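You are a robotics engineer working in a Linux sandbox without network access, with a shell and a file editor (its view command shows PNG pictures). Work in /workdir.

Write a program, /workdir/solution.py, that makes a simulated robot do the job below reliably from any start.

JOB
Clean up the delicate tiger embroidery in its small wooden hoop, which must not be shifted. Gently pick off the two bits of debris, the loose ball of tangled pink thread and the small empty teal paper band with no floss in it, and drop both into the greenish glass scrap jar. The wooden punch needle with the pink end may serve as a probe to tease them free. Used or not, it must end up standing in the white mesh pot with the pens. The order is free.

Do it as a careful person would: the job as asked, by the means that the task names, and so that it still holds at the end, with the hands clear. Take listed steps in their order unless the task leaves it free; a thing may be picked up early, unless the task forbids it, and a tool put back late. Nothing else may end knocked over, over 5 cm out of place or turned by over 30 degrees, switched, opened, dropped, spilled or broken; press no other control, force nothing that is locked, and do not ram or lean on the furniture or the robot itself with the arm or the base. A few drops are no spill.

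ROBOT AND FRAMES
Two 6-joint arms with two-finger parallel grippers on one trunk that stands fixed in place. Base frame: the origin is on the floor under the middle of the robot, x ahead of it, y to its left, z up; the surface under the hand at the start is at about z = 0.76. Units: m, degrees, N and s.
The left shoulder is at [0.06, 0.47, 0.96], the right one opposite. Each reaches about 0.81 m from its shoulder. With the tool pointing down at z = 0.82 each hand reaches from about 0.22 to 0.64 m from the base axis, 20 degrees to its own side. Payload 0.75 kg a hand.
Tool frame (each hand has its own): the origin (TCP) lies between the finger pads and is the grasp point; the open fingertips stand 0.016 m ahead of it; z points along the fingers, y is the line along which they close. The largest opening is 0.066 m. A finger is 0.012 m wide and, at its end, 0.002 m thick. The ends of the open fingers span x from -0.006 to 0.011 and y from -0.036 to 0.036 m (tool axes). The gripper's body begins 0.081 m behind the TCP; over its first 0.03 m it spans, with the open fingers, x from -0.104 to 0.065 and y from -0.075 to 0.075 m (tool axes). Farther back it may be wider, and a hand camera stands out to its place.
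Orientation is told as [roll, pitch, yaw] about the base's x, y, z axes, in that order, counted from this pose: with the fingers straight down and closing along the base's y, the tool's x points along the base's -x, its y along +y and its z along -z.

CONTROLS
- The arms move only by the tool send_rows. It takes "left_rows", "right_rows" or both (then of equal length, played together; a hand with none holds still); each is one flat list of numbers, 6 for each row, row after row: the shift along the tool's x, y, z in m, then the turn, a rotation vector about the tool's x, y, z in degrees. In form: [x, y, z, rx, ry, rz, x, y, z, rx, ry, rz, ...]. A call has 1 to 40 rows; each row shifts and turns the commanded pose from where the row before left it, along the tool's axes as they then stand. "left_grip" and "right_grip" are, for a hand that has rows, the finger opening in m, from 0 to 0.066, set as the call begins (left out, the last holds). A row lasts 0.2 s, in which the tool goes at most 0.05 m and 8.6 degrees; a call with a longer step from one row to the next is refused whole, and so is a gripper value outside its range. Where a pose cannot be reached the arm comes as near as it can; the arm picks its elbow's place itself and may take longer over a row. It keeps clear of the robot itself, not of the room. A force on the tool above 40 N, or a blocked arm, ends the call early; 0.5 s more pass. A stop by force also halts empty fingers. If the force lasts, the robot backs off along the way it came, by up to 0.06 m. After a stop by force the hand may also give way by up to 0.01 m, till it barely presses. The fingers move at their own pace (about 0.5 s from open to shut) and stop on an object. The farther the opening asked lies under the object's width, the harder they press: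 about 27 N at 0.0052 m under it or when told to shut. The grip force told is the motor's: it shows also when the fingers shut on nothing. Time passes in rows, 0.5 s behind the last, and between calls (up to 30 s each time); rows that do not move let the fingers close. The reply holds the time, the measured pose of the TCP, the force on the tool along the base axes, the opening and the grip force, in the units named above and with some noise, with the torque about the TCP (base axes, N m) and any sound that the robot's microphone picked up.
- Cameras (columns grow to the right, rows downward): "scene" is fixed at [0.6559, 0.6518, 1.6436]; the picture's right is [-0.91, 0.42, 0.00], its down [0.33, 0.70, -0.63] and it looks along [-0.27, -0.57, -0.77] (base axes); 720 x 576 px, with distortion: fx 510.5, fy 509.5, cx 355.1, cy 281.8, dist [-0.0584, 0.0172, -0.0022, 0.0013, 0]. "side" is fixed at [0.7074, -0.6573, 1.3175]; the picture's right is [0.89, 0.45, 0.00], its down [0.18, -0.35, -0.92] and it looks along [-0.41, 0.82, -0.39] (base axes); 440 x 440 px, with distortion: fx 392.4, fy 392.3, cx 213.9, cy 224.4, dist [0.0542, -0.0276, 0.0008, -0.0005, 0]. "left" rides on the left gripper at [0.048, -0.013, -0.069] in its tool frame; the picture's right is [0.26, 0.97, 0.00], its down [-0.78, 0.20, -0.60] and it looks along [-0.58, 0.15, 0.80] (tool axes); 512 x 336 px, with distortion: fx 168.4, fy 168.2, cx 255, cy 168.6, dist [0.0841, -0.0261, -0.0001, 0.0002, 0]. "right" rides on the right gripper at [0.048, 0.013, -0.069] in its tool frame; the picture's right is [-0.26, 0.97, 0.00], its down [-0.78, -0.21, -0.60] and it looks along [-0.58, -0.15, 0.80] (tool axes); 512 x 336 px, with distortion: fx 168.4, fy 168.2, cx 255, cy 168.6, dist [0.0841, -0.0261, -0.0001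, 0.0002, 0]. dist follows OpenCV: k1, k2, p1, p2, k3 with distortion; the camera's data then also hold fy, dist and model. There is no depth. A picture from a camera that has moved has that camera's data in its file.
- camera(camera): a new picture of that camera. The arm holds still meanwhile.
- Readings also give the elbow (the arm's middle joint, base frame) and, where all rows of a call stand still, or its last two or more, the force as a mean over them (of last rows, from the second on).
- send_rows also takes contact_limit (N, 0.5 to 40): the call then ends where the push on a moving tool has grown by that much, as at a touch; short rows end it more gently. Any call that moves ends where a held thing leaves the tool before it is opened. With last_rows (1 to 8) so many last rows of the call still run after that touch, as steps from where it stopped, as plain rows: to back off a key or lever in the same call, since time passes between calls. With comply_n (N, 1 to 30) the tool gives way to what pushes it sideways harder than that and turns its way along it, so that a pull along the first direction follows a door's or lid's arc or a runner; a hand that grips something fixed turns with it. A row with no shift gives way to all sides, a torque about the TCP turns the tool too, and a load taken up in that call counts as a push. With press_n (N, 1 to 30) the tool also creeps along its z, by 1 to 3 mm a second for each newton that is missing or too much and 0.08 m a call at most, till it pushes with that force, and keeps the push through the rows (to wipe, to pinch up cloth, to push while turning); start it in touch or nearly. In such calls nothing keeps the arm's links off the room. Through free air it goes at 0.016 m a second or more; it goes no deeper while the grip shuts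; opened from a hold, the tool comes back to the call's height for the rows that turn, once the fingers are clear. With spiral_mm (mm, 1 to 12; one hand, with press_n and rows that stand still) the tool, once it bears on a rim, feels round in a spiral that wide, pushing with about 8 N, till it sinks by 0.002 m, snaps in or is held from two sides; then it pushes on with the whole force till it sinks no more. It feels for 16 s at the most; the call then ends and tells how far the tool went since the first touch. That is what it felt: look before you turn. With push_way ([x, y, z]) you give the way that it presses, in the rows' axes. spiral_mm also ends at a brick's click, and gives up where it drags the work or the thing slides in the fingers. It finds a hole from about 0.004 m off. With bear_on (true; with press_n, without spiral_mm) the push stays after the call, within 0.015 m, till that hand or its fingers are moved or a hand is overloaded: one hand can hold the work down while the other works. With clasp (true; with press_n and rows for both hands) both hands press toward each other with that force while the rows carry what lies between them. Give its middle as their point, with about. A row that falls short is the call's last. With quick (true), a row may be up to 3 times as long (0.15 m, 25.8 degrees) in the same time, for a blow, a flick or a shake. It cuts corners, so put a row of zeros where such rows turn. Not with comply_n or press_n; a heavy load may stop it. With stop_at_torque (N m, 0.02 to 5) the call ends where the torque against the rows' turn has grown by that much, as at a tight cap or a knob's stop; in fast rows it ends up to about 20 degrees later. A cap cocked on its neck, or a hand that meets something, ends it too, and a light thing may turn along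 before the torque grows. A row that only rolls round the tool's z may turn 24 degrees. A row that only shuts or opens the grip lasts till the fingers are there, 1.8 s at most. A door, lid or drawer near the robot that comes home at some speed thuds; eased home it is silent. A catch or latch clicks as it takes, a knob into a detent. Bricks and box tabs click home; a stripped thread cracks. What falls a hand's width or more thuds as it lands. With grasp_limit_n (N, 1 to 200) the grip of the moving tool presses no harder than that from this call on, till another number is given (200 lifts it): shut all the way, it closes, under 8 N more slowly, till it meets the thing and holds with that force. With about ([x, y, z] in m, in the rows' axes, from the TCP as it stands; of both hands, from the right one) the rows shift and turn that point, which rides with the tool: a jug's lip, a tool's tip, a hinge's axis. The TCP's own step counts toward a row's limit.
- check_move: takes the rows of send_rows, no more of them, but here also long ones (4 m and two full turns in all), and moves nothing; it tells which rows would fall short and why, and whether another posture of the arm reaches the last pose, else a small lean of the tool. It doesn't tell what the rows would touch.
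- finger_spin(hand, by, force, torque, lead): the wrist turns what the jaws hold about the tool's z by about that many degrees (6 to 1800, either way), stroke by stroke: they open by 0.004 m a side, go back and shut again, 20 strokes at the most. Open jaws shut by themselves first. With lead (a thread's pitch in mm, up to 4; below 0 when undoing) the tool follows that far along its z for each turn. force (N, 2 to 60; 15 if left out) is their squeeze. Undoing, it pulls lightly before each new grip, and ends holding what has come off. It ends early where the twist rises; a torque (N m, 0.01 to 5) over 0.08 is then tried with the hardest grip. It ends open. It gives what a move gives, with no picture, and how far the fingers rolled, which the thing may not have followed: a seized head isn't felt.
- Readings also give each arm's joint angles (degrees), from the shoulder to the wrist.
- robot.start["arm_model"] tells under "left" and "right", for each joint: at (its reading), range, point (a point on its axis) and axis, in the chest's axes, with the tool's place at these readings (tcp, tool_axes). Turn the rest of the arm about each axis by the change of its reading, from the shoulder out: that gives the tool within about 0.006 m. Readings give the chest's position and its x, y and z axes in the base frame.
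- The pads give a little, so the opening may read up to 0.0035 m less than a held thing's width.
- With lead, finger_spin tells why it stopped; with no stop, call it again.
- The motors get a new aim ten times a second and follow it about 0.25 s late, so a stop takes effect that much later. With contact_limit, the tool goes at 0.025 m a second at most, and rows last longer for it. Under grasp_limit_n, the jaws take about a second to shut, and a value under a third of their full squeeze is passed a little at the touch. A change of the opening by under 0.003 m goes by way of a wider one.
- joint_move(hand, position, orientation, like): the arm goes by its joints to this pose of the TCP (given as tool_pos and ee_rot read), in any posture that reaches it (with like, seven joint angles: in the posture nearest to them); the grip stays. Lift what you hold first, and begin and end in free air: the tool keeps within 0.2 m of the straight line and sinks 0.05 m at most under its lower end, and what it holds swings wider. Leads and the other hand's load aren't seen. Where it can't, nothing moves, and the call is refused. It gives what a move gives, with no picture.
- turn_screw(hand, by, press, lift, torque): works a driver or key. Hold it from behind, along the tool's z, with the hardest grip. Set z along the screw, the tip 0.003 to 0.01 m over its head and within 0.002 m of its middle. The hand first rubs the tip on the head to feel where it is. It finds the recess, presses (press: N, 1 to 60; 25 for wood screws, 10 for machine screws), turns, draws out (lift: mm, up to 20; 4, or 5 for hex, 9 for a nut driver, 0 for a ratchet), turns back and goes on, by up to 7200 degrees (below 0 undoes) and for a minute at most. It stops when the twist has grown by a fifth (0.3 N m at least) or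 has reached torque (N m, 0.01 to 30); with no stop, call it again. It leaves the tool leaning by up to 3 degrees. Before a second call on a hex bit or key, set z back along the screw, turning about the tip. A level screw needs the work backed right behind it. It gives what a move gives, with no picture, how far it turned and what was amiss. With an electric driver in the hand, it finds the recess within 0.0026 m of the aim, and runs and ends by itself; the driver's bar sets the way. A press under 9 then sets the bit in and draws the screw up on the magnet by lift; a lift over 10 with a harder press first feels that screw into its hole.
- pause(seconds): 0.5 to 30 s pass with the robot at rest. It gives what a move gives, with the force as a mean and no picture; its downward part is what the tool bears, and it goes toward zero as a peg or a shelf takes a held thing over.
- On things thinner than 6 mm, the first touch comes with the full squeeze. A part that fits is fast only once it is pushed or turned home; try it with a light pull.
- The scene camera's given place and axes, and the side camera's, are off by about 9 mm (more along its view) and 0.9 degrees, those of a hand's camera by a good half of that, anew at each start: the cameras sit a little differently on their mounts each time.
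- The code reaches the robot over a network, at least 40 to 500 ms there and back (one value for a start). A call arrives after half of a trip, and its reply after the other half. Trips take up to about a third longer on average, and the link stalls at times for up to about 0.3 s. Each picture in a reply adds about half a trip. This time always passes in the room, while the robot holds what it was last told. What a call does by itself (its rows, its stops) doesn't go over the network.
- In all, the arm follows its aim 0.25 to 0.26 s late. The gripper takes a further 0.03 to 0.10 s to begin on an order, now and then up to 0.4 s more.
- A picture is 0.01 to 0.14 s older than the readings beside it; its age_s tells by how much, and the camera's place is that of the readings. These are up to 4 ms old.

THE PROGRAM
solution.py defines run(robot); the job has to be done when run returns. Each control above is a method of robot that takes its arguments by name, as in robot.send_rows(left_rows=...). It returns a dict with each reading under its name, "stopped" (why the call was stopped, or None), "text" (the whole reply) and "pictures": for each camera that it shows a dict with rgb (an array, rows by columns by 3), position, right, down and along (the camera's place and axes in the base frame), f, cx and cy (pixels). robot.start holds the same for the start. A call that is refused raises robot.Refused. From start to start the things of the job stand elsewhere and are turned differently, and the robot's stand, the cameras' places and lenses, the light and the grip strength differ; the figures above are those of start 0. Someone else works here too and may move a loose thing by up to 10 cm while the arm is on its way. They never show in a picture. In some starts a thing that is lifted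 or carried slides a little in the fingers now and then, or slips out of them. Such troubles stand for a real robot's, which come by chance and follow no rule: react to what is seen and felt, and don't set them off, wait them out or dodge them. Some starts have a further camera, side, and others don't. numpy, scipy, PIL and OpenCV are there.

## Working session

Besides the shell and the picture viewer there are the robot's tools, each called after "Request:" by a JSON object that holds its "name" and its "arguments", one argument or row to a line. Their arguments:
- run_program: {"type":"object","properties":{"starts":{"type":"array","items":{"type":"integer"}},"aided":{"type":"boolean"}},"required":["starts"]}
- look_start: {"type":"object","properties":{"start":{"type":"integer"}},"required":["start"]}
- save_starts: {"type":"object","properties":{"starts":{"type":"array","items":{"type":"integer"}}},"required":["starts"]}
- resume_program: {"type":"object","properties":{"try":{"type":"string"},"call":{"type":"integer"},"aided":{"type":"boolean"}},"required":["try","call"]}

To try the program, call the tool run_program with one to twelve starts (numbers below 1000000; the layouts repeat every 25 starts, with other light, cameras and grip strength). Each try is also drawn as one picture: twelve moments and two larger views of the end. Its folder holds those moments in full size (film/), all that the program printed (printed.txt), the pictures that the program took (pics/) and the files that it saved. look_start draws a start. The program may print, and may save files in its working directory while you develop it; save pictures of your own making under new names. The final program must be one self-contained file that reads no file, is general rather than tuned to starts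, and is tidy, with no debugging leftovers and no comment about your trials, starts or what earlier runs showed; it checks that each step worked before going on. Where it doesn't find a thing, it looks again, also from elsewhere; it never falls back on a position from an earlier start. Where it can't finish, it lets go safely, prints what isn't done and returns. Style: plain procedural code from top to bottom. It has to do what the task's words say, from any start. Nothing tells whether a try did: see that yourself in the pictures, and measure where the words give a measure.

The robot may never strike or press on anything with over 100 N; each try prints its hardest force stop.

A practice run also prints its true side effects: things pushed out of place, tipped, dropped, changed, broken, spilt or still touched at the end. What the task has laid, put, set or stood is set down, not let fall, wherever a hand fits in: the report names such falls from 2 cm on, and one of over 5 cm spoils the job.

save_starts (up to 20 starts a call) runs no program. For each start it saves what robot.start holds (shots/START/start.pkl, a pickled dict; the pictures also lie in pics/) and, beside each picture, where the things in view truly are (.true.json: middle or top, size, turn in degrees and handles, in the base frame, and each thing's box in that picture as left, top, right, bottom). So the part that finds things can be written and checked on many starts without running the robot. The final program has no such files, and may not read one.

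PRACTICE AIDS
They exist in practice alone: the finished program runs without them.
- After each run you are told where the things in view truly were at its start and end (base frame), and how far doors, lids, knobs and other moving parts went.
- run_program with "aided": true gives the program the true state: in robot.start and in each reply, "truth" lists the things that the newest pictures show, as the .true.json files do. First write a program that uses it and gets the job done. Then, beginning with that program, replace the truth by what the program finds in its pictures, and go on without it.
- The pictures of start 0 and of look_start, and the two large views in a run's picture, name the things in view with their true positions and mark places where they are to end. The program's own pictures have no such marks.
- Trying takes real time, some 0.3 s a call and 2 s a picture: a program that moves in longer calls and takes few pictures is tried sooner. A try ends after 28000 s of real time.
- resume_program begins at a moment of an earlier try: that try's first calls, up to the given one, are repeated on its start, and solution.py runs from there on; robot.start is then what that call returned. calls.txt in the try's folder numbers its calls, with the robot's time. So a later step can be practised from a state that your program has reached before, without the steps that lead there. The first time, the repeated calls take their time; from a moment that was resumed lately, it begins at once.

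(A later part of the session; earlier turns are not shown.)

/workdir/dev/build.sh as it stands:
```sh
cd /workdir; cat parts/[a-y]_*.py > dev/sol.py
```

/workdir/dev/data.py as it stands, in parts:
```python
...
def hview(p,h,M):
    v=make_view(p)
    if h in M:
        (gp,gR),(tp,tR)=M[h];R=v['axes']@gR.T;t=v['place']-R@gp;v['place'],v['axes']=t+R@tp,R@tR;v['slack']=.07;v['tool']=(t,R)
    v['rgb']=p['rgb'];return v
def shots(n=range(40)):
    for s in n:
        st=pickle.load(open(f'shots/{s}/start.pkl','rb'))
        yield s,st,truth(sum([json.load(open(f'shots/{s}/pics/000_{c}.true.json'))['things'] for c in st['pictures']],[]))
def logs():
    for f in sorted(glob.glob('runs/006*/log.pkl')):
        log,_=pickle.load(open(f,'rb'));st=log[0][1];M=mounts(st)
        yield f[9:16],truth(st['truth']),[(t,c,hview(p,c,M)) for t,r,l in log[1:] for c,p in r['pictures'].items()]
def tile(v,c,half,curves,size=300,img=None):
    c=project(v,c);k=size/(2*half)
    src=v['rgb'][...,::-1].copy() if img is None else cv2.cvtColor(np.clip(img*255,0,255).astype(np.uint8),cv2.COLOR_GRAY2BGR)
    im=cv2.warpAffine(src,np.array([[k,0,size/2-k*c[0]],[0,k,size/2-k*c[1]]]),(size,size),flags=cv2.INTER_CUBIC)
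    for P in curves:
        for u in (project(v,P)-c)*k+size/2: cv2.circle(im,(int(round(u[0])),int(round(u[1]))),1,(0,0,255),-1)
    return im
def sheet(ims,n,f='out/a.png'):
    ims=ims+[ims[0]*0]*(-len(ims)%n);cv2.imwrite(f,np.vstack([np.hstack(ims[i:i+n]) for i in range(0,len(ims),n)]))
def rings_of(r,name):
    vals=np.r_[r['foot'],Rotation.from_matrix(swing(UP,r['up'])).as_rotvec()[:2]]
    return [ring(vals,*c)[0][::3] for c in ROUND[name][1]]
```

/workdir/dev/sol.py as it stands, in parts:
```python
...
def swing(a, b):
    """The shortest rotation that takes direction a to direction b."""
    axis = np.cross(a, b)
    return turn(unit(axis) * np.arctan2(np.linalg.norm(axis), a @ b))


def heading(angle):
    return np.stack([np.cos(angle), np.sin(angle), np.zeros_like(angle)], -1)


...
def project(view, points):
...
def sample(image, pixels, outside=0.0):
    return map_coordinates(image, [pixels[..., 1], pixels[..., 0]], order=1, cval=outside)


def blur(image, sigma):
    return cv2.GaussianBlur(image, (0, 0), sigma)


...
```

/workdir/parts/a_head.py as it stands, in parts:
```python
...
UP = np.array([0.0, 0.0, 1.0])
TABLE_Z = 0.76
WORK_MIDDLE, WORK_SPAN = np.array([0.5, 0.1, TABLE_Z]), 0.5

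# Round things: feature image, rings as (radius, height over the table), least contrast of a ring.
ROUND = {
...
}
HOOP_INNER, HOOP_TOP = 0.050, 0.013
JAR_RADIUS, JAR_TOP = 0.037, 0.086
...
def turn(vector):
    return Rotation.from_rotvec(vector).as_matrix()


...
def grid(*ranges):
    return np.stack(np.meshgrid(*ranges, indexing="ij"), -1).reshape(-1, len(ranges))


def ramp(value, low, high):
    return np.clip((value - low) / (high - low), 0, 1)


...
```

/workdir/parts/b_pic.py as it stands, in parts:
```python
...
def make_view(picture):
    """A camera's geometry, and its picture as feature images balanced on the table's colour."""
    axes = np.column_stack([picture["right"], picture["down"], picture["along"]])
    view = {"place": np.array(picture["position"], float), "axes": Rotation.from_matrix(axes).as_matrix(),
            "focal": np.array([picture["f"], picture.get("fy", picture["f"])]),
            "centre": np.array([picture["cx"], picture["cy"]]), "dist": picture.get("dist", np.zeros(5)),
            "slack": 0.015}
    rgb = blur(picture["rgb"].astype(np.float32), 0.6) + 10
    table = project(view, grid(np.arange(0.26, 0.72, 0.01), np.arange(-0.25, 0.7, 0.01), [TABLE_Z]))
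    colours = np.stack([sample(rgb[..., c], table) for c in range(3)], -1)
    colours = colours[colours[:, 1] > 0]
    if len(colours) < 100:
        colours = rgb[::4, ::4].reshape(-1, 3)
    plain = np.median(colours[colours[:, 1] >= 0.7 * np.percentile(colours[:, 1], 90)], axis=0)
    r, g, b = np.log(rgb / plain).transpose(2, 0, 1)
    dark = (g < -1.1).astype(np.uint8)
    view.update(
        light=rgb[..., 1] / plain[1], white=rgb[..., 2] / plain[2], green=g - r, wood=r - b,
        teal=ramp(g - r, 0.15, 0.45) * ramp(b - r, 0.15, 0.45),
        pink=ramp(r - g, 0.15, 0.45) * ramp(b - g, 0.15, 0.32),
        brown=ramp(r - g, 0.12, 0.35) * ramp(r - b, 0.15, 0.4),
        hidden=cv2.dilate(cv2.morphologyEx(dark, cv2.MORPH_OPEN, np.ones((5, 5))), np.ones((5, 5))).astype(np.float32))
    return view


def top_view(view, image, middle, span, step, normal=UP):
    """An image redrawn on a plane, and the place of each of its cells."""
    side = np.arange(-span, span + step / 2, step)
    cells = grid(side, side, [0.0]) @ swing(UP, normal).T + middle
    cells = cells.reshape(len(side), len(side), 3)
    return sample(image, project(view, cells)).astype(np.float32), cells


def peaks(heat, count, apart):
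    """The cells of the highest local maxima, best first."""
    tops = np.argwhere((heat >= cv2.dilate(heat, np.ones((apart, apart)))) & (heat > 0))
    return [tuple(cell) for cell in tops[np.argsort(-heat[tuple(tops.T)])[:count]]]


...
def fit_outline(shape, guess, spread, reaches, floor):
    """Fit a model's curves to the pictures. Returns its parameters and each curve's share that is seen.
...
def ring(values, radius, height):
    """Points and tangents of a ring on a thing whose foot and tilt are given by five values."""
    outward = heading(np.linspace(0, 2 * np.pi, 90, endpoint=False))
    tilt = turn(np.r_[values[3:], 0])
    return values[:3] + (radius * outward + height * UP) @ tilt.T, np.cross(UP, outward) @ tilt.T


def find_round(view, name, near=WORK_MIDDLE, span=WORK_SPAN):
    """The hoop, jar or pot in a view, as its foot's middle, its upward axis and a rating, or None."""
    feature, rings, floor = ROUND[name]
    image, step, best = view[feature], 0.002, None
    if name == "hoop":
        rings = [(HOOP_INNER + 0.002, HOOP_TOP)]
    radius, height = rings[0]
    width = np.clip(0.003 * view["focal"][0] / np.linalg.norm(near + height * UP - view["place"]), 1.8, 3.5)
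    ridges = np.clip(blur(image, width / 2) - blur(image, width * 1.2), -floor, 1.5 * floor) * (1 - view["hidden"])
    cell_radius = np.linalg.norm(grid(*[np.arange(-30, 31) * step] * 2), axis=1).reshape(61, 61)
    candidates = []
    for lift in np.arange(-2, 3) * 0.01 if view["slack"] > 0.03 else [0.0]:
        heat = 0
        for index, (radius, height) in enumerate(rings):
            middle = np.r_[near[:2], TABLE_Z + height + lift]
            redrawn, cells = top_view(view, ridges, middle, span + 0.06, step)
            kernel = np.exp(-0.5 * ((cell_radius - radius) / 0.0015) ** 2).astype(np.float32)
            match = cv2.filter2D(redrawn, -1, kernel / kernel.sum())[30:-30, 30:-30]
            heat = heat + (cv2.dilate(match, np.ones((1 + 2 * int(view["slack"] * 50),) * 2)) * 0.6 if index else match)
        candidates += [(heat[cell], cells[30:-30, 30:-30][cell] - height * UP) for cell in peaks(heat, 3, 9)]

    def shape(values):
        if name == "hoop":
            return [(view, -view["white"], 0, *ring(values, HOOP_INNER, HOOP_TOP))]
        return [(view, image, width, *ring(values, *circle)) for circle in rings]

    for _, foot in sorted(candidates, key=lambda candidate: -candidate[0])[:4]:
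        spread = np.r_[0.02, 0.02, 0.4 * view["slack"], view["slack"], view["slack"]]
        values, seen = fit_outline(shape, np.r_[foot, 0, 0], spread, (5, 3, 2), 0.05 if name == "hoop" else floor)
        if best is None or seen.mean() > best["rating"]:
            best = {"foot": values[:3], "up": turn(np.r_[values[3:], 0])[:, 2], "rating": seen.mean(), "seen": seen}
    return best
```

View /workdir/out/a.png

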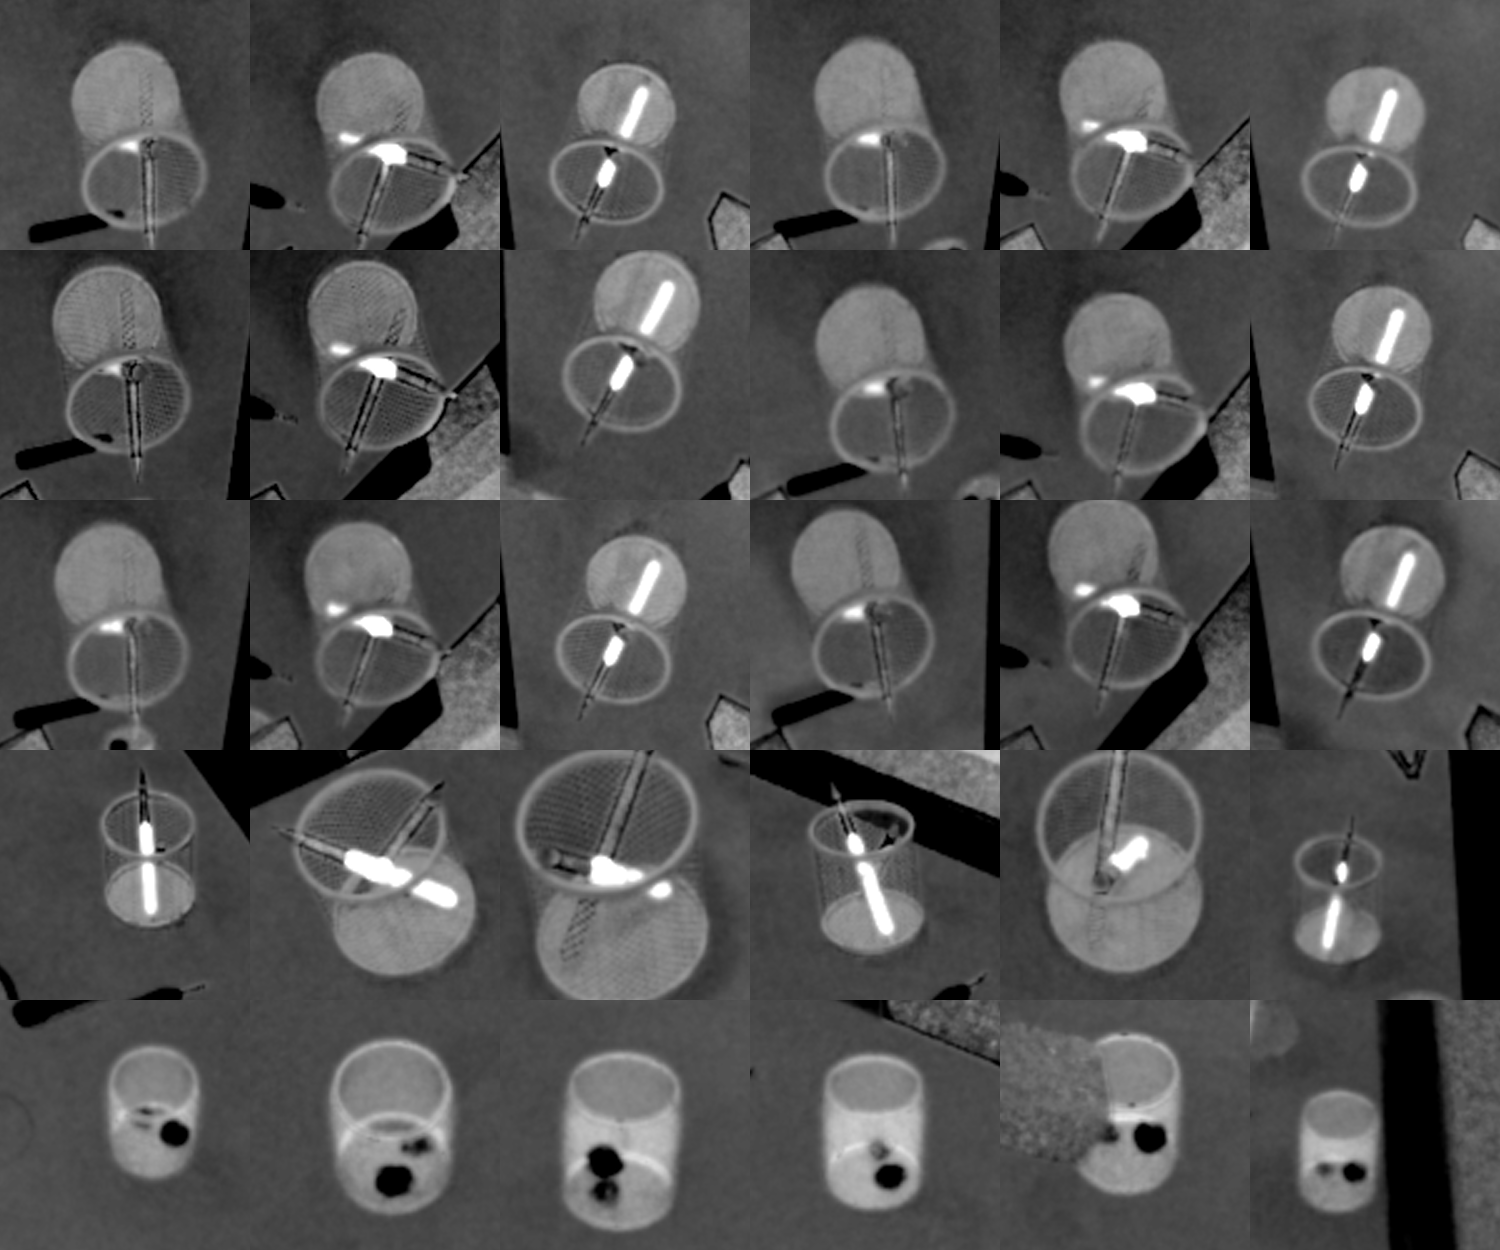

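```bash
cd /workdir; python3 - <<'E'
import re
a=open('parts/a_head.py').read()
i=a.index('# Round things');j=a.index('HOOP_INNER')
a=a[:i]+'''# Round things: feature image, its useful range, least contrast, and rings as (radius, height, is a line).
# A ring that is no line is an edge at which the feature falls outward.
ROUND = {
    "hoop": ("white", (0.3, 1.0), 0.05, [(0.0500, 0.013, False)]),
    "jar": ("green", (0.0, 0.2), 0.012, [(0.0315, 0.0845, True), (0.0335, 0.003, False)]),
    "pot": ("cool", (-0.03, 0.16), 0.010, [(0.0385, 0.0965, True), (0.0395, 0.002, False)]),
}
'''+a[j:]
open('parts/a_head.py','w').write(a)
b=open('parts/b_pic.py').read()
b=b.replace("green=g - r, wood=r - b,","green=g - r, cool=b - r,")
b=b[:b.index('def find_round')]+'''def find_round(view, name, near=WORK_MIDDLE, span=WORK_SPAN):
    """The hoop, jar or pot in a view, as its foot's middle, its upward axis and a rating, or None."""
    feature, limits, floor, rings = ROUND[name]
    image, slack, step, border = view[feature], view["slack"], 0.002, 32
    cell_radius = np.linalg.norm(grid(*[np.arange(-border, border + 1) * step] * 2), axis=1)

    def band(radius):
        weights = np.exp(-0.5 * ((cell_radius - radius) / 0.0013) ** 2).astype(np.float32)
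        return weights.reshape(2 * border + 1, -1) / weights.sum()

    candidates = []
    for lift in np.arange(-2, 3) * 0.01 if slack > 0.03 else [0.0]:
        heat = 0
        for index, (radius, height, line) in enumerate(rings):
            middle = np.r_[near[:2], TABLE_Z + height + lift]
            redrawn, cells = top_view(view, ramp(image, *limits), middle, span + border * step, step)
            inner, on, outer = (cv2.filter2D(redrawn, -1, band(radius + shift))[border:-border, border:-border]
                                for shift in ((-0.005, 0, 0.005) if line else (-0.003, 0, 0.0025)))
            match = on - 0.3 * inner - 0.7 * outer if line else inner - outer
            heat = heat + (cv2.dilate(match, np.ones((1 + 2 * round(slack * 50),) * 2)) if index else match)
        candidates += [(heat[cell], cells[border:, border:][cell] - height * UP) for cell in peaks(heat, 3, 9)]

    best, falling = None, -image
    for _, foot in sorted(candidates, key=lambda candidate: -candidate[0])[:4]:
        width = np.clip(0.003 * view["focal"][0] / np.linalg.norm(foot + rings[0][1] * UP - view["place"]), 1.8, 3.5)
        values, seen = fit_outline(
            lambda values: [(view, image if line else falling, width * line, *ring(values, radius, height))
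                            for radius, height, line in rings],
            np.r_[foot, 0, 0], np.r_[0.02, 0.02, 0.3 * slack, slack, slack], (5, 3, 2), floor)
        if best is None or seen.mean() > best["rating"]:
            best = {"foot": values[:3], "up": turn(np.r_[values[3:], 0])[:, 2], "rating": seen.mean(), "seen": seen}
    return best


'''
open('parts/b_pic.py','w').write(b)
d=open('dev/data.py').read()
d=d.replace("ring(vals,*c)[0][::3] for c in ROUND[name][1]","ring(vals,*c[:2])[0][::3] for c in ROUND[name][3]")
open('dev/data.py','w').write(d)
E
cat > dev/t3.py <<'E'
from data import *
import collections
O=collections.defaultdict(list);t0=time.time()
for s,st,T in shots():
    for c in('scene','side'):
        if c not in st['pictures']:continue
        v=hview(st['pictures'][c],c,{})
        for n in ROUND:
            r=find_round(v,n);tr=T[n]*[1,1,0]+TABLE_Z*UP;e=np.linalg.norm(r['foot']-tr)
            O[c,n].append((s,e,r['rating'],r['seen'].min(),np.linalg.norm(r['foot']-v['place'])/np.linalg.norm(tr-v['place'])))
for k,a in O.items():
    a=np.array(a);ok=a[:,1]<.06
    print(k,'ok',ok.sum(),'/',len(a),'err max %.3f'%a[ok,1].max(),'rating ok',np.sort(a[ok,2])[:4].round(2),'bad',[(int(x[0]),round(float(x[2]),2),round(float(x[3]),2)) for x in a[~ok]],'scale',np.median(a[ok,4]).round(4))
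print(time.time()-t0)
E
cat > dev/t1.py <<'E'
from data import *
for s,T,V in logs():
    print(s,end=' ')
    for t,c,v in V:
        if t in('needle','hoop'):continue
        r=find_round(v,t,T[t]*[1,1,0]+TABLE_Z*UP,.07)
        print(t[0]+c[0],((r['foot']-T[t]*[1,1,0]-TABLE_Z*UP)*1e3).round(0).astype(int),np.degrees(r['up'][:2]).round(1),(r['seen']*100).astype(int),end='|')
    print()
E
sh dev/build.sh; python3 dev/t1.py & python3 dev/t3.py; wait
```

```text
start10 jl [-1 -7  1] [0.1 0.9] [100  44]|jl [-2 -8  1] [1.1 2.8] [90 31]|jl [-3 -6  1] [1.4 2. ] [80 30]|pr [-10   3   6] [ 2.1 -1.9] [78 44]|pr [-6  8 10] [ 2.1 -2.8] [78 34]|pr [-11   8  12] [ 4.4 -2.8] [63 46]|pl [ -2 -13  12] [-0.3  3.5] [95 36]|
start13 jl [ -7 -14   2] [0.8 1.4] [88 42]|jl [ -4 -12   0] [-0.8  3.1] [87 36]|jl [ -8 -11  10] [-2.2  0.5] [25 76]|pr [-1  5  5] [ 0.  -1.7] [73 41]|pr [0 6 4] [ 0.4 -1.8] [78 33]|pr [-3  6  2] [ 2.2 -1.1] [61 46]|pl [ -3 -15  13] [1.6 3.5] [93 37]|
start17 jl [ 4 17 -1] [ 0.2 -0.8] [95 20]|jl [ 2 15 -2] [ 1.5 -4.1] [87 28]|jl [ 2 13 -1] [ 1.6 -3.7] [83 20]|pr [ 5 -8  2] [-0.9  0.4] [81 46]|pr [ 2 -7 -5] [0.7 0.6] [72 47]|pr [ 4 -8 -6] [1.2 1.8] [62 42]|pl [  4  21 -12] [-2.8 -2.7] [92 43]|
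start19 jl [-3  4  1] [ 0.3 -1.8] [90 44]|jl [ 1  6 -1] [-0.3 -1.5] [84 32]|jl [-5  3  0] [3.3 0. ] [84 34]|pr [-7  1  4] [ 0.4 -0.5] [77 36]|pr [-4  4  6] [ 0.2 -1.9] [72 30]|pr [-8  4  6] [ 2.4 -2.5] [64 44]|pl [-4  5  1] [2.1 0.4] [94 36]|
start3/ jl [4 5 0] [-1.  -2.1] [100  44]|jl [1 1 0] [ 0.6 -0.6] [87 25]|jl [ 1 -1  0] [0.2 0.8] [77 22]|pr [ 4 -3  1] [-0.2  0.1] [75 44]|pr [ 3 -3 -4] [0.8 0.4] [74 34]|pr [ 2 -1 -5] [2.1 1.2] [60 48]|pl [ 0  2 -1] [-1.1  0.6] [93 36]|
start4/ jl [-1  7 -1] [-0.1 -3.2] [100  37]|jl [ 3  6 -2] [-1.2 -2.6] [72 37]|jl [-1  3  7] [-3.5 -3.2] [26 71]|pr [18 -1  3] [-5.8  1.1] [71 37]|pr [ 10  -9 -11] [-3.7  0.8] [73 45]|pr [ 10  -8 -17] [-1.9  1.6] [64 42]|pl [ 4  7 -4] [-0.3 -0.7] [94 32]|
('scene', 'hoop') ok 40 / 40 err max 0.039 rating ok [0.83 0.84 0.89 0.9 ] bad [] scale 1.0018
('scene', 'jar') ok 30 / 40 err max 0.046 rating ok [0.64 0.65 0.67 0.69] bad [(1, 0.33, 0.33), (16, 0.33, 0.33), (18, 0.39, 0.37), (20, 0.39, 0.37), (24, 0.26, 0.22), (25, 0.32, 0.3), (26, 0.26, 0.24), (33, 0.22, 0.12), (36, 0.34, 0.24), (37, 0.36, 0.18)] scale 0.9907
('scene', 'pot') ok 37 / 40 err max 0.042 rating ok [0.52 0.52 0.56 0.56] bad [(12, 0.5, 0.01), (30, 0.53, 0.07), (33, 0.5, 0.09)] scale 0.9968
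('side', 'hoop') ok 40 / 40 err max 0.024 rating ok [0.83 0.86 0.87 0.87] bad [] scale 1.0025
('side', 'jar') ok 25 / 40 err max 0.031 rating ok [0.51 0.56 0.58 0.62] bad [(0, 0.35, 0.31), (3, 0.67, 0.38), (6, 0.34, 0.0), (9, 0.37, 0.29), (10, 0.31, 0.3), (16, 0.33, 0.28), (18, 0.35, 0.18), (19, 0.64, 0.34), (20, 0.33, 0.26), (21, 0.37, 0.0), (25, 0.19, 0.18), (26, 0.31, 0.29), (32, 0.43, 0.41), (33, 0.35, 0.27), (36, 0.37, 0.28)] scale 1.0001
('side', 'pot') ok 26 / 40 err max 0.043 rating ok [0.56 0.57 0.59 0.59] bad [(4, 0.48, 0.07), (7, 0.29, 0.03), (8, 0.34, 0.18), (11, 0.45, 0.0), (12, 0.36, 0.19), (15, 0.37, 0.13), (17, 0.45, 0.0), (22, 0.29, 0.0), (25, 0.49, 0.1), (29, 0.37, 0.0), (30, 0.34, 0.21), (31, 0.35, 0.12), (32, 0.39, 0.34), (35, 0.61, 0.27)] scale 1.0144
104.47886681556702
```

```bash
cd /workdir; cat > dev/t2.py <<'E'
from data import *
ims=[]
L=list(logs())
for s,T,V in L[:3:2]:
    for i in(3,5,6,8,-1):
        t,c,v=V[i];r=find_round(v,t,T[t]*[1,1,0]+TABLE_Z*UP,.07)
        ims.append(tile(v,r['foot']+.035*UP,45,rings_of(r,t),img=v['green']*3+.3 if t=='jar' else v['cool']*3+.3))
for s,st,T in shots([1,18,24,25,36]):
    v=hview(st['pictures']['scene'],'scene',{});r=find_round(v,'jar',T['jar'],.04);print(r['seen'])
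    ims.append(tile(v,T['jar'],45,rings_of(r,'jar'),img=v['green']*3+.3))
for s,st,T in shots([12,30,33,2,9]):
    v=hview(st['pictures']['scene'],'scene',{});r=find_round(v,'pot',T['pot'],.04);print(r['seen'])
    ims.append(tile(v,T['pot'],55,rings_of(r,'pot'),img=v['cool']*3+.3))
sheet(ims,5)
E
python3 dev/t2.py
```

```text
[0.8667 0.7778]
[0.6667 0.5444]
[0.7778 0.5222]
[0.5444 0.8778]
[0.7889 0.5778]
[0.5222 0.4556]
[0.5556 0.4778]
[0.3111 0.2   ]
[0.7111 0.4444]
[0.6556 0.5   ]
```

View /workdir/out/a.png

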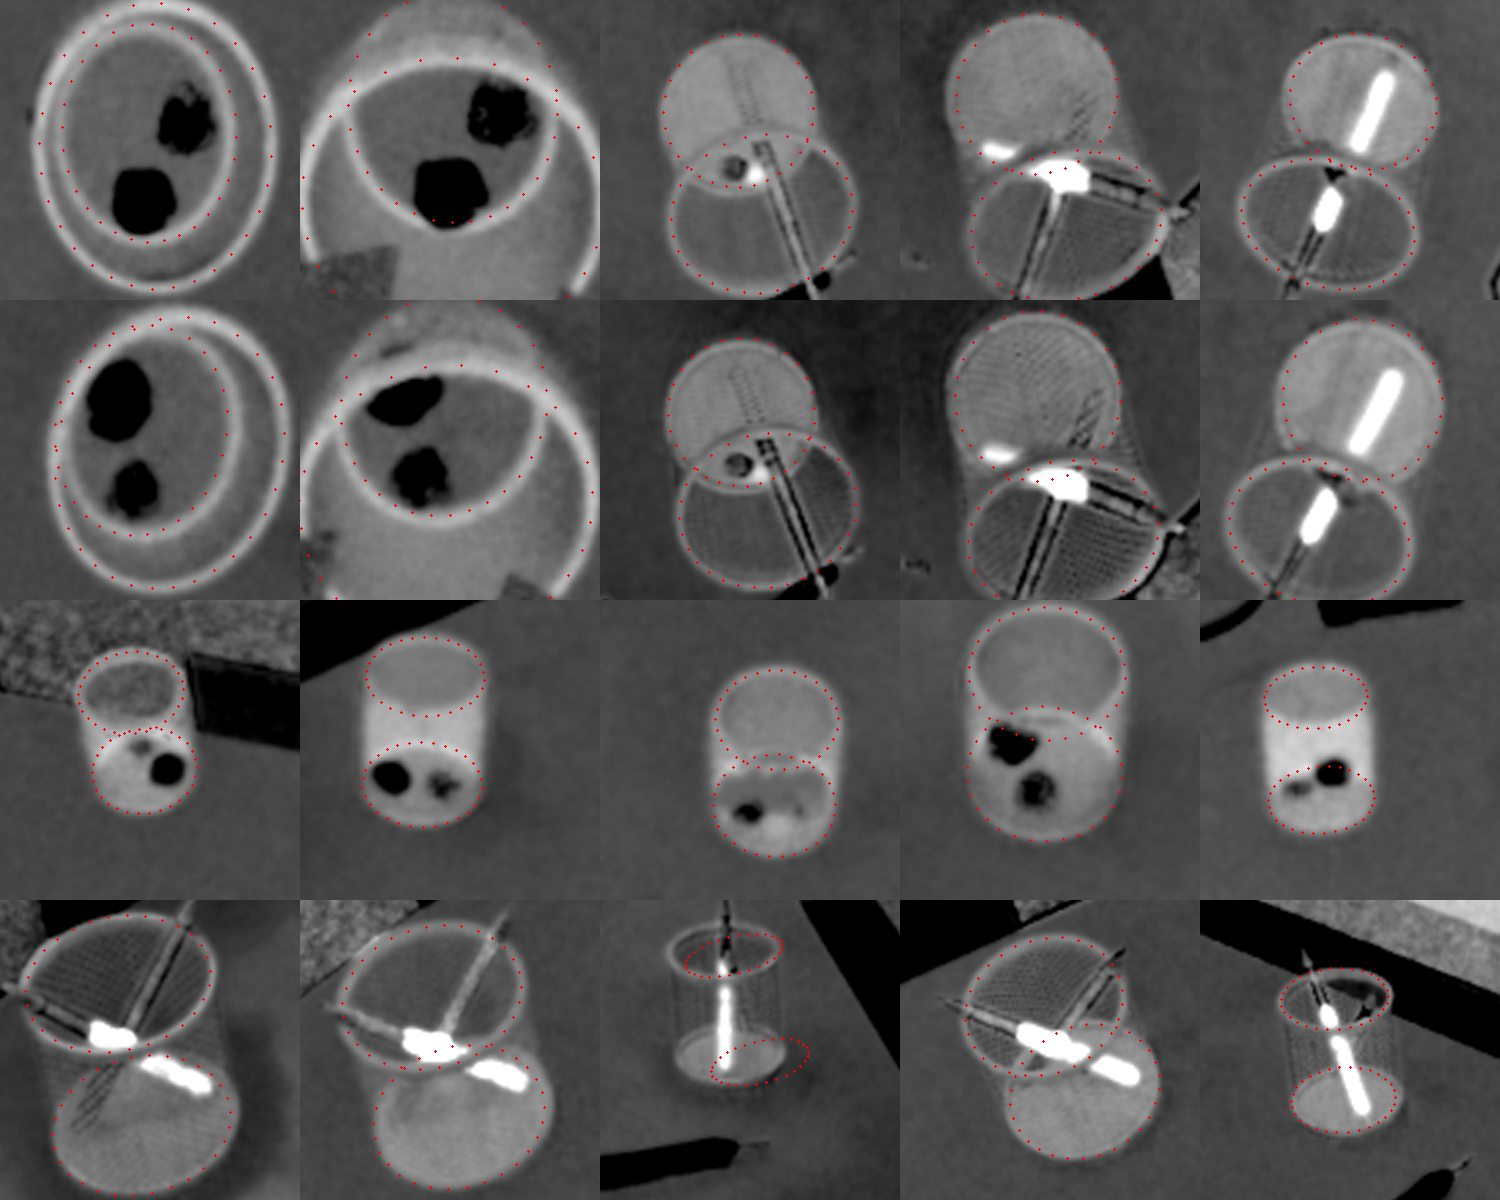

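```bash
cd /workdir; cat > dev/cal.py <<'E'
from data import *
import sol
def ring2(values,radius,near,far,eye):
    out=heading(np.linspace(0,2*np.pi,90,endpoint=False));tilt=turn(np.r_[values[3:],0])
    h=np.where(out@(eye-values[:3])-out[:,2]*0>radius,near,far)
    return values[:3]+(radius*out+h[:,None]*UP)@tilt.T,np.cross(UP,out)@tilt.T
def run(name,views,d0):
    f,lim,floor,rings=ROUND[name];D=[]
    for v,tr in views:
        r=find_round(v,name,tr,.06)
        if r['seen'][0]<.5: continue
        vals=np.r_[r['foot'],Rotation.from_matrix(swing(UP,r['up'])).as_rotvec()[:2]];img=v[f];neg=-img
        width=np.clip(.003*v['focal'][0]/np.linalg.norm(r['foot']+.09*UP-v['place']),1.8,3.5)
        x,seen=fit_outline(lambda z:[(v,img,width,*ring2(z[:5],d0[0],rings[0][1],rings[0][1],v['place'])),(v,neg,0,*ring2(z[:5],z[5],z[6],z[7],v['place']))],np.r_[vals,d0[1:]],np.r_[.02,.02,.02,v['slack'],v['slack'],.003,1e-5,.005],(4,3,2),floor)
        D.append(np.r_[x[5:]*1e3,seen,np.linalg.norm(x[:3]-v['place'])/np.linalg.norm(tr*[1,1,0]+TABLE_Z*UP-v['place']),(x[2]-TABLE_Z)*1e3])
    D=np.array(D);print(name,len(D),np.median(D,0),D.std(0))
L=list(logs());S=[(hview(st['pictures']['scene'],'scene',{}),T) for s,st,T in shots(range(30))]
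for name,d0 in(('pot',[.038,.04,.0005,.005]),('jar',[.0315,.035,.002,.005])):
    run(name,[(v,T[name]) for s,T,V in L for t,c,v in V if t==name],d0)
    run(name,[(v,T[name]) for v,T in S],d0)
def stat(v,P):
    r,g,b=np.log(blur(v['rgb'].astype(np.float32),.6)+10).transpose(2,0,1);u=project(v,P)
    return np.c_[-sample(v['green'],u),sample(v['cool']-v['green'],u),sample(v['light'],u)]
A={k:[] for k in('jar','pot','band','tangle','flower','pinkend','wood')}
for s,T,V in L:
    for t,c,v in V:
        if t=='hoop':
            r=find_round(v,'hoop',T['hoop'],.06);o=r['foot']-[T['hoop'][0],T['hoop'][1],TABLE_Z];G=grid(*[np.linspace(-.004,.004,3)]*2,[0])
            A['band'].append(stat(v,T['band']+o+G));A['tangle'].append(stat(v,T['tangle']+o+G*1.5))
for v,T in S:
    o=find_round(v,'pot',T['pot'],.06)['foot']-[T['pot'][0],T['pot'][1],TABLE_Z];G=grid(*[np.linspace(-.002,.002,2)]*2,[0])
    A['jar'].append(stat(v,T['jar']+o+G*4+[0,0,.02]));A['pot'].append(stat(v,T['pot']+o+G*8-[0,0,.047]));A['pinkend'].append(stat(v,T['needle']+o+G+[.049,0,0]));A['wood'].append(stat(v,T['needle']+o+G+[.01,0,0]))
for k,a in A.items():
    if a: print(k,'r-g,b-g,light',np.percentile(np.concatenate(a),[10,50,90],axis=0).T.round(2).tolist())
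E
python3 dev/cal.py
```

```text
pot 24 [42.672   0.5002 -0.3807  0.6222  0.7944  1.0071  2.8002] [0.5973 0.0001 2.2526 0.1097 0.0926 0.0116 7.8003]
pot 29 [41.7925  0.5002 -2.1109  0.6556  0.8444  1.0006  1.6866] [ 0.8683  0.0001  2.8032  0.1233  0.067   0.0161 15.9156]
jar 16 [34.2611  2.     10.5958  0.9     0.7222  0.9989  0.0966] [0.784  0.     3.9415 0.0757 0.0632 0.0098 1.1778]
jar 29 [34.3648  2.      6.0263  0.8556  0.8     1.0024 -0.6531] [ 0.4016  0.0001  2.816   0.0671  0.0885  0.0123 13.8314]
jar r-g,b-g,light [[-0.11, -0.07, -0.05], [-0.05, -0.04, -0.03], [0.57, 0.74, 0.82]]
pot r-g,b-g,light [[-0.04, -0.02, -0.0], [0.04, 0.06, 0.11], [0.51, 0.76, 0.84]]
band r-g,b-g,light [[-0.83, -0.62, -0.32], [0.04, 0.08, 0.09], [0.61, 0.82, 0.98]]
tangle r-g,b-g,light [[0.23, 0.42, 0.54], [0.09, 0.2, 0.25], [0.3, 0.43, 0.57]]
pinkend r-g,b-g,light [[0.45, 0.51, 0.55], [0.23, 0.3, 0.31], [0.47, 0.53, 0.61]]
wood r-g,b-g,light [[0.19, 0.28, 0.3], [-0.27, -0.23, -0.13], [0.47, 0.53, 0.6]]
```

```bash
cd /workdir; python3 - <<'E'
a=open('parts/a_head.py').read()
i=a.index('# Round things');j=a.index('HOOP_INNER')
a=a[:i]+'''# Round things: image to search in, image to measure in, least contrast, rings as (radius, height, is a line).
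# A ring that is no line is an edge at which the image falls outward.
ROUND = {
    "hoop": ("linen", "white", 0.05, [(0.0500, 0.013, False)]),
    "jar": ("glass", "green", 0.008, [(0.0315, 0.0845, True), (0.0343, 0.004, False)]),
    "pot": ("mesh", "cool", 0.008, [(0.0380, 0.0965, True), (0.0420, 0.0, False)]),
}
'''+a[j:]
open('parts/a_head.py','w').write(a)
b=open('parts/b_pic.py').read()
b=b.replace('''        teal=ramp(g - r, 0.15, 0.45) * ramp(b - r, 0.15, 0.45),
        pink=ramp(r - g, 0.15, 0.45) * ramp(b - g, 0.15, 0.32),
        brown=ramp(r - g, 0.12, 0.35) * ramp(r - b, 0.15, 0.4),
''','''        linen=ramp(b, -1.0, 0.0),
        glass=ramp(g - r, 0.02, 0.12) * ramp(g - r, 0.5, 0.35) * ramp(g - b, -0.04, 0.0) * ramp(g, -1.6, -1.2),
        mesh=ramp(b - r, -0.02, 0.12) * ramp(g, -1.4, -0.8),
        teal=ramp(g - r, 0.2, 0.4) * ramp(b - g, -0.15, -0.05) * ramp(b - g, 0.45, 0.3),
        pink=ramp(r - g, 0.12, 0.3) * ramp(b - g, 0.0, 0.12),
        brown=ramp(r - g, 0.08, 0.22) * ramp(b - g, -0.02, -0.12),
''')
b=b.replace("feature, limits, floor, rings","search, feature, floor, rings").replace("ramp(image, *limits)","view[search]")
b=b.replace('''        if best is None or seen.mean() > best["rating"]:''','''        rating = seen.prod() ** (1 / len(rings))
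        if best is None or rating > best["rating"]:''').replace('"rating": seen.mean()','"rating": rating')
open('parts/b_pic.py','w').write(b)
E
sh dev/build.sh; python3 dev/t1.py & python3 dev/t3.py; wait
```

```text
start10 jl [ 0 -8  1] [-0.6  1.8] [100  78]|jl [ 0 -8  1] [-0.7  2.1] [87 53]|jl [-1 -7  1] [0.5 2.1] [77 43]|pr [-8  6  7] [ 0.3 -4.3] [70 84]|pr [-5 12 12] [ 1.4 -5.6] [56 63]|pr [-11  11  13] [ 4.5 -5.2] [43 66]|pl [ -3 -18  12] [0.6 6. ] [85 74]|
start13 jl [ -7 -16   3] [0.3 2.3] [88 68]|jl [ -6 -12   1] [0.1 2.7] [87 45]|jl [ -5 -11   1] [-0.   2.6] [70 48]|pr [1 8 6] [-1.6 -4. ] [70 84]|pr [ 1 10  4] [-0.3 -4.7] [54 57]|pr [-4 10  4] [ 2.9 -3.7] [48 65]|pl [ -3 -20  15] [1.6 6.9] [54 83]|
start17 jl [ 4 22 -1] [-0.2 -4.5] [91 57]|jl [ 3 14 -2] [ 0.8 -3.7] [88 36]|jl [ 6 14 -2] [-0.7 -3.9] [74 45]|pr [ 8 -5  2] [-2.6 -1.4] [80 90]|pr [ 3 -3 -5] [-0.7 -2.1] [61 66]|pr [ 3 -4 -5] [ 1.9 -0.5] [47 70]|pl [  3  16 -11] [-2.1  0.4] [71 78]|
start19 jl [-3  2  1] [ 0.5 -0.9] [98 64]|jl [ 0  4 -1] [ 0.3 -0.7] [86 45]|jl [-4  3  0] [ 2.8 -0.3] [83 35]|pr [-5  4  5] [-1.1 -3.1] [67 86]|pr [-3  8  8] [-0.4 -4.9] [53 72]|pr [-7  8  8] [ 3.  -5.1] [54 62]|pl [-4  0  1] [2.3 2.9] [76 82]|
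start3/ jl [5 3 0] [-1.5 -1.1] [100  77]|jl [ 4  1 -1] [-1.7 -0.3] [83 44]|jl [2 0 0] [-0.1  0. ] [74 32]|pr [7 0 2] [-1.9 -2.2] [67 91]|pr [ 4  1 -2] [ 0.2 -2.6] [62 63]|pr [ 4  2 -2] [ 2.1 -1.3] [51 64]|pl [ 0 -2 -1] [-0.7  3.2] [77 74]|
start4/ jl [-1  6  0] [-0.2 -2.1] [100  76]|jl [ 2  4 -2] [-0.6 -1.2] [77 46]|jl [ 1  5 -2] [-0.4 -1.8] [67 40]|pr [19  2  4] [-6.7 -1.2] [70 91]|pr [ 12  -6 -10] [-4.8 -1.3] [58 77]|pr [ 10  -5 -15] [-1.8 -0.9] [51 67]|pl [ 3  2 -4] [0.1 1.9] [77 80]|
('scene', 'hoop') ok 40 / 40 err max 0.039 rating ok [0.83 0.84 0.89 0.9 ] bad [] scale 1.0018
('scene', 'jar') ok 39 / 40 err max 0.049 rating ok [0.59 0.72 0.72 0.72] bad [(24, 0.32, 0.18)] scale 0.9939
('scene', 'pot') ok 37 / 40 err max 0.055 rating ok [0.33 0.56 0.59 0.6 ] bad [(32, 0.77, 0.7), (33, 0.8, 0.78), (36, 0.78, 0.77)] scale 1.0067
('side', 'hoop') ok 40 / 40 err max 0.024 rating ok [0.83 0.86 0.87 0.87] bad [] scale 1.0025
('side', 'jar') ok 38 / 40 err max 0.042 rating ok [0.25 0.53 0.55 0.55] bad [(18, 0.22, 0.16), (19, 0.27, 0.21)] scale 1.0035
('side', 'pot') ok 18 / 40 err max 0.060 rating ok [0.5  0.51 0.52 0.61] bad [(3, 0.62, 0.57), (4, 0.2, 0.04), (7, 0.15, 0.04), (8, 0.19, 0.14), (11, 0.27, 0.23), (12, 0.19, 0.18), (13, 0.23, 0.07), (15, 0.12, 0.09), (16, 0.63, 0.59), (17, 0.18, 0.03), (22, 0.35, 0.16), (23, 0.29, 0.1), (24, 0.16, 0.06), (25, 0.31, 0.11), (27, 0.22, 0.1), (30, 0.0, 0.0), (31, 0.29, 0.16), (32, 0.37, 0.27), (34, 0.14, 0.13), (35, 0.2, 0.04), (37, 0.2, 0.04), (38, 0.21, 0.08)] scale 1.0406
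121.96534585952759
```

```bash
cd /workdir; cat > dev/cal.py <<'E'
from data import *
def run(name,views,d0):
    _,f,floor,rings=ROUND[name];D=[]
    for v,tr in views:
        r=find_round(v,name,tr,.08)
        if r['rating']<.5: continue
        vals=np.r_[r['foot'],0,0];img=v[f];neg=-img
        width=np.clip(.003*v['focal'][0]/np.linalg.norm(r['foot']+.09*UP-v['place']),1.8,3.5)
        x,seen=fit_outline(lambda z:[(v,img,width,*ring(z[:5],d0[0],rings[0][1])),(v,neg,0,*ring(z[:5],z[5],z[6]))],np.r_[vals,d0[1:]],np.r_[.05,.05,.05,1e-4,1e-4,.005,.01],(4,3,2),floor)
        top=x[:3]+UP*rings[0][1];tt=tr*[1,1,0]+(TABLE_Z+rings[0][1])*UP
        D.append(np.r_[x[5:]*1e3,seen,np.linalg.norm(top-v['place'])/np.linalg.norm(tt-v['place'])])
    D=np.array(D);print(name,len(D),np.median(D,0),D.std(0))
S=[(hview(st['pictures']['scene'],'scene',{}),T) for s,st,T in shots(range(40))]
for name,d0 in(('pot',[.038,.041,.002]),('jar',[.0315,.0343,.004])): run(name,[(v,T[name]) for v,T in S],d0)
ims=[]
for s,T,V in list(logs())[:3]:
    for t,c,v in V:
        if t=='needle' and c=='left' and v['place'][2]<1.0:
            im=np.dstack([top_view(v,v['rgb'][...,k].astype(np.float32),T['needle'],.09,.0003)[0] for k in(2,1,0)]).astype(np.uint8)
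            ims.append(im[:,150:450].copy());ims.append(cv2.cvtColor((np.clip(top_view(v,-v['green'],T['needle'],.09,.0003)[0]*1.5+.1,0,1)*255).astype(np.uint8),cv2.COLOR_GRAY2BGR)[:,150:450])
sheet(ims,6)
E
python3 dev/cal.py
```

```text
pot 39 [40.6949 11.8002  0.8222  0.8333  0.9674] [0.4699 1.3357 0.0895 0.0702 0.0121]
jar 40 [35.3759  6.2901  0.9     0.7111  0.9943] [0.4553 1.393  0.0722 0.0878 0.0129]
```

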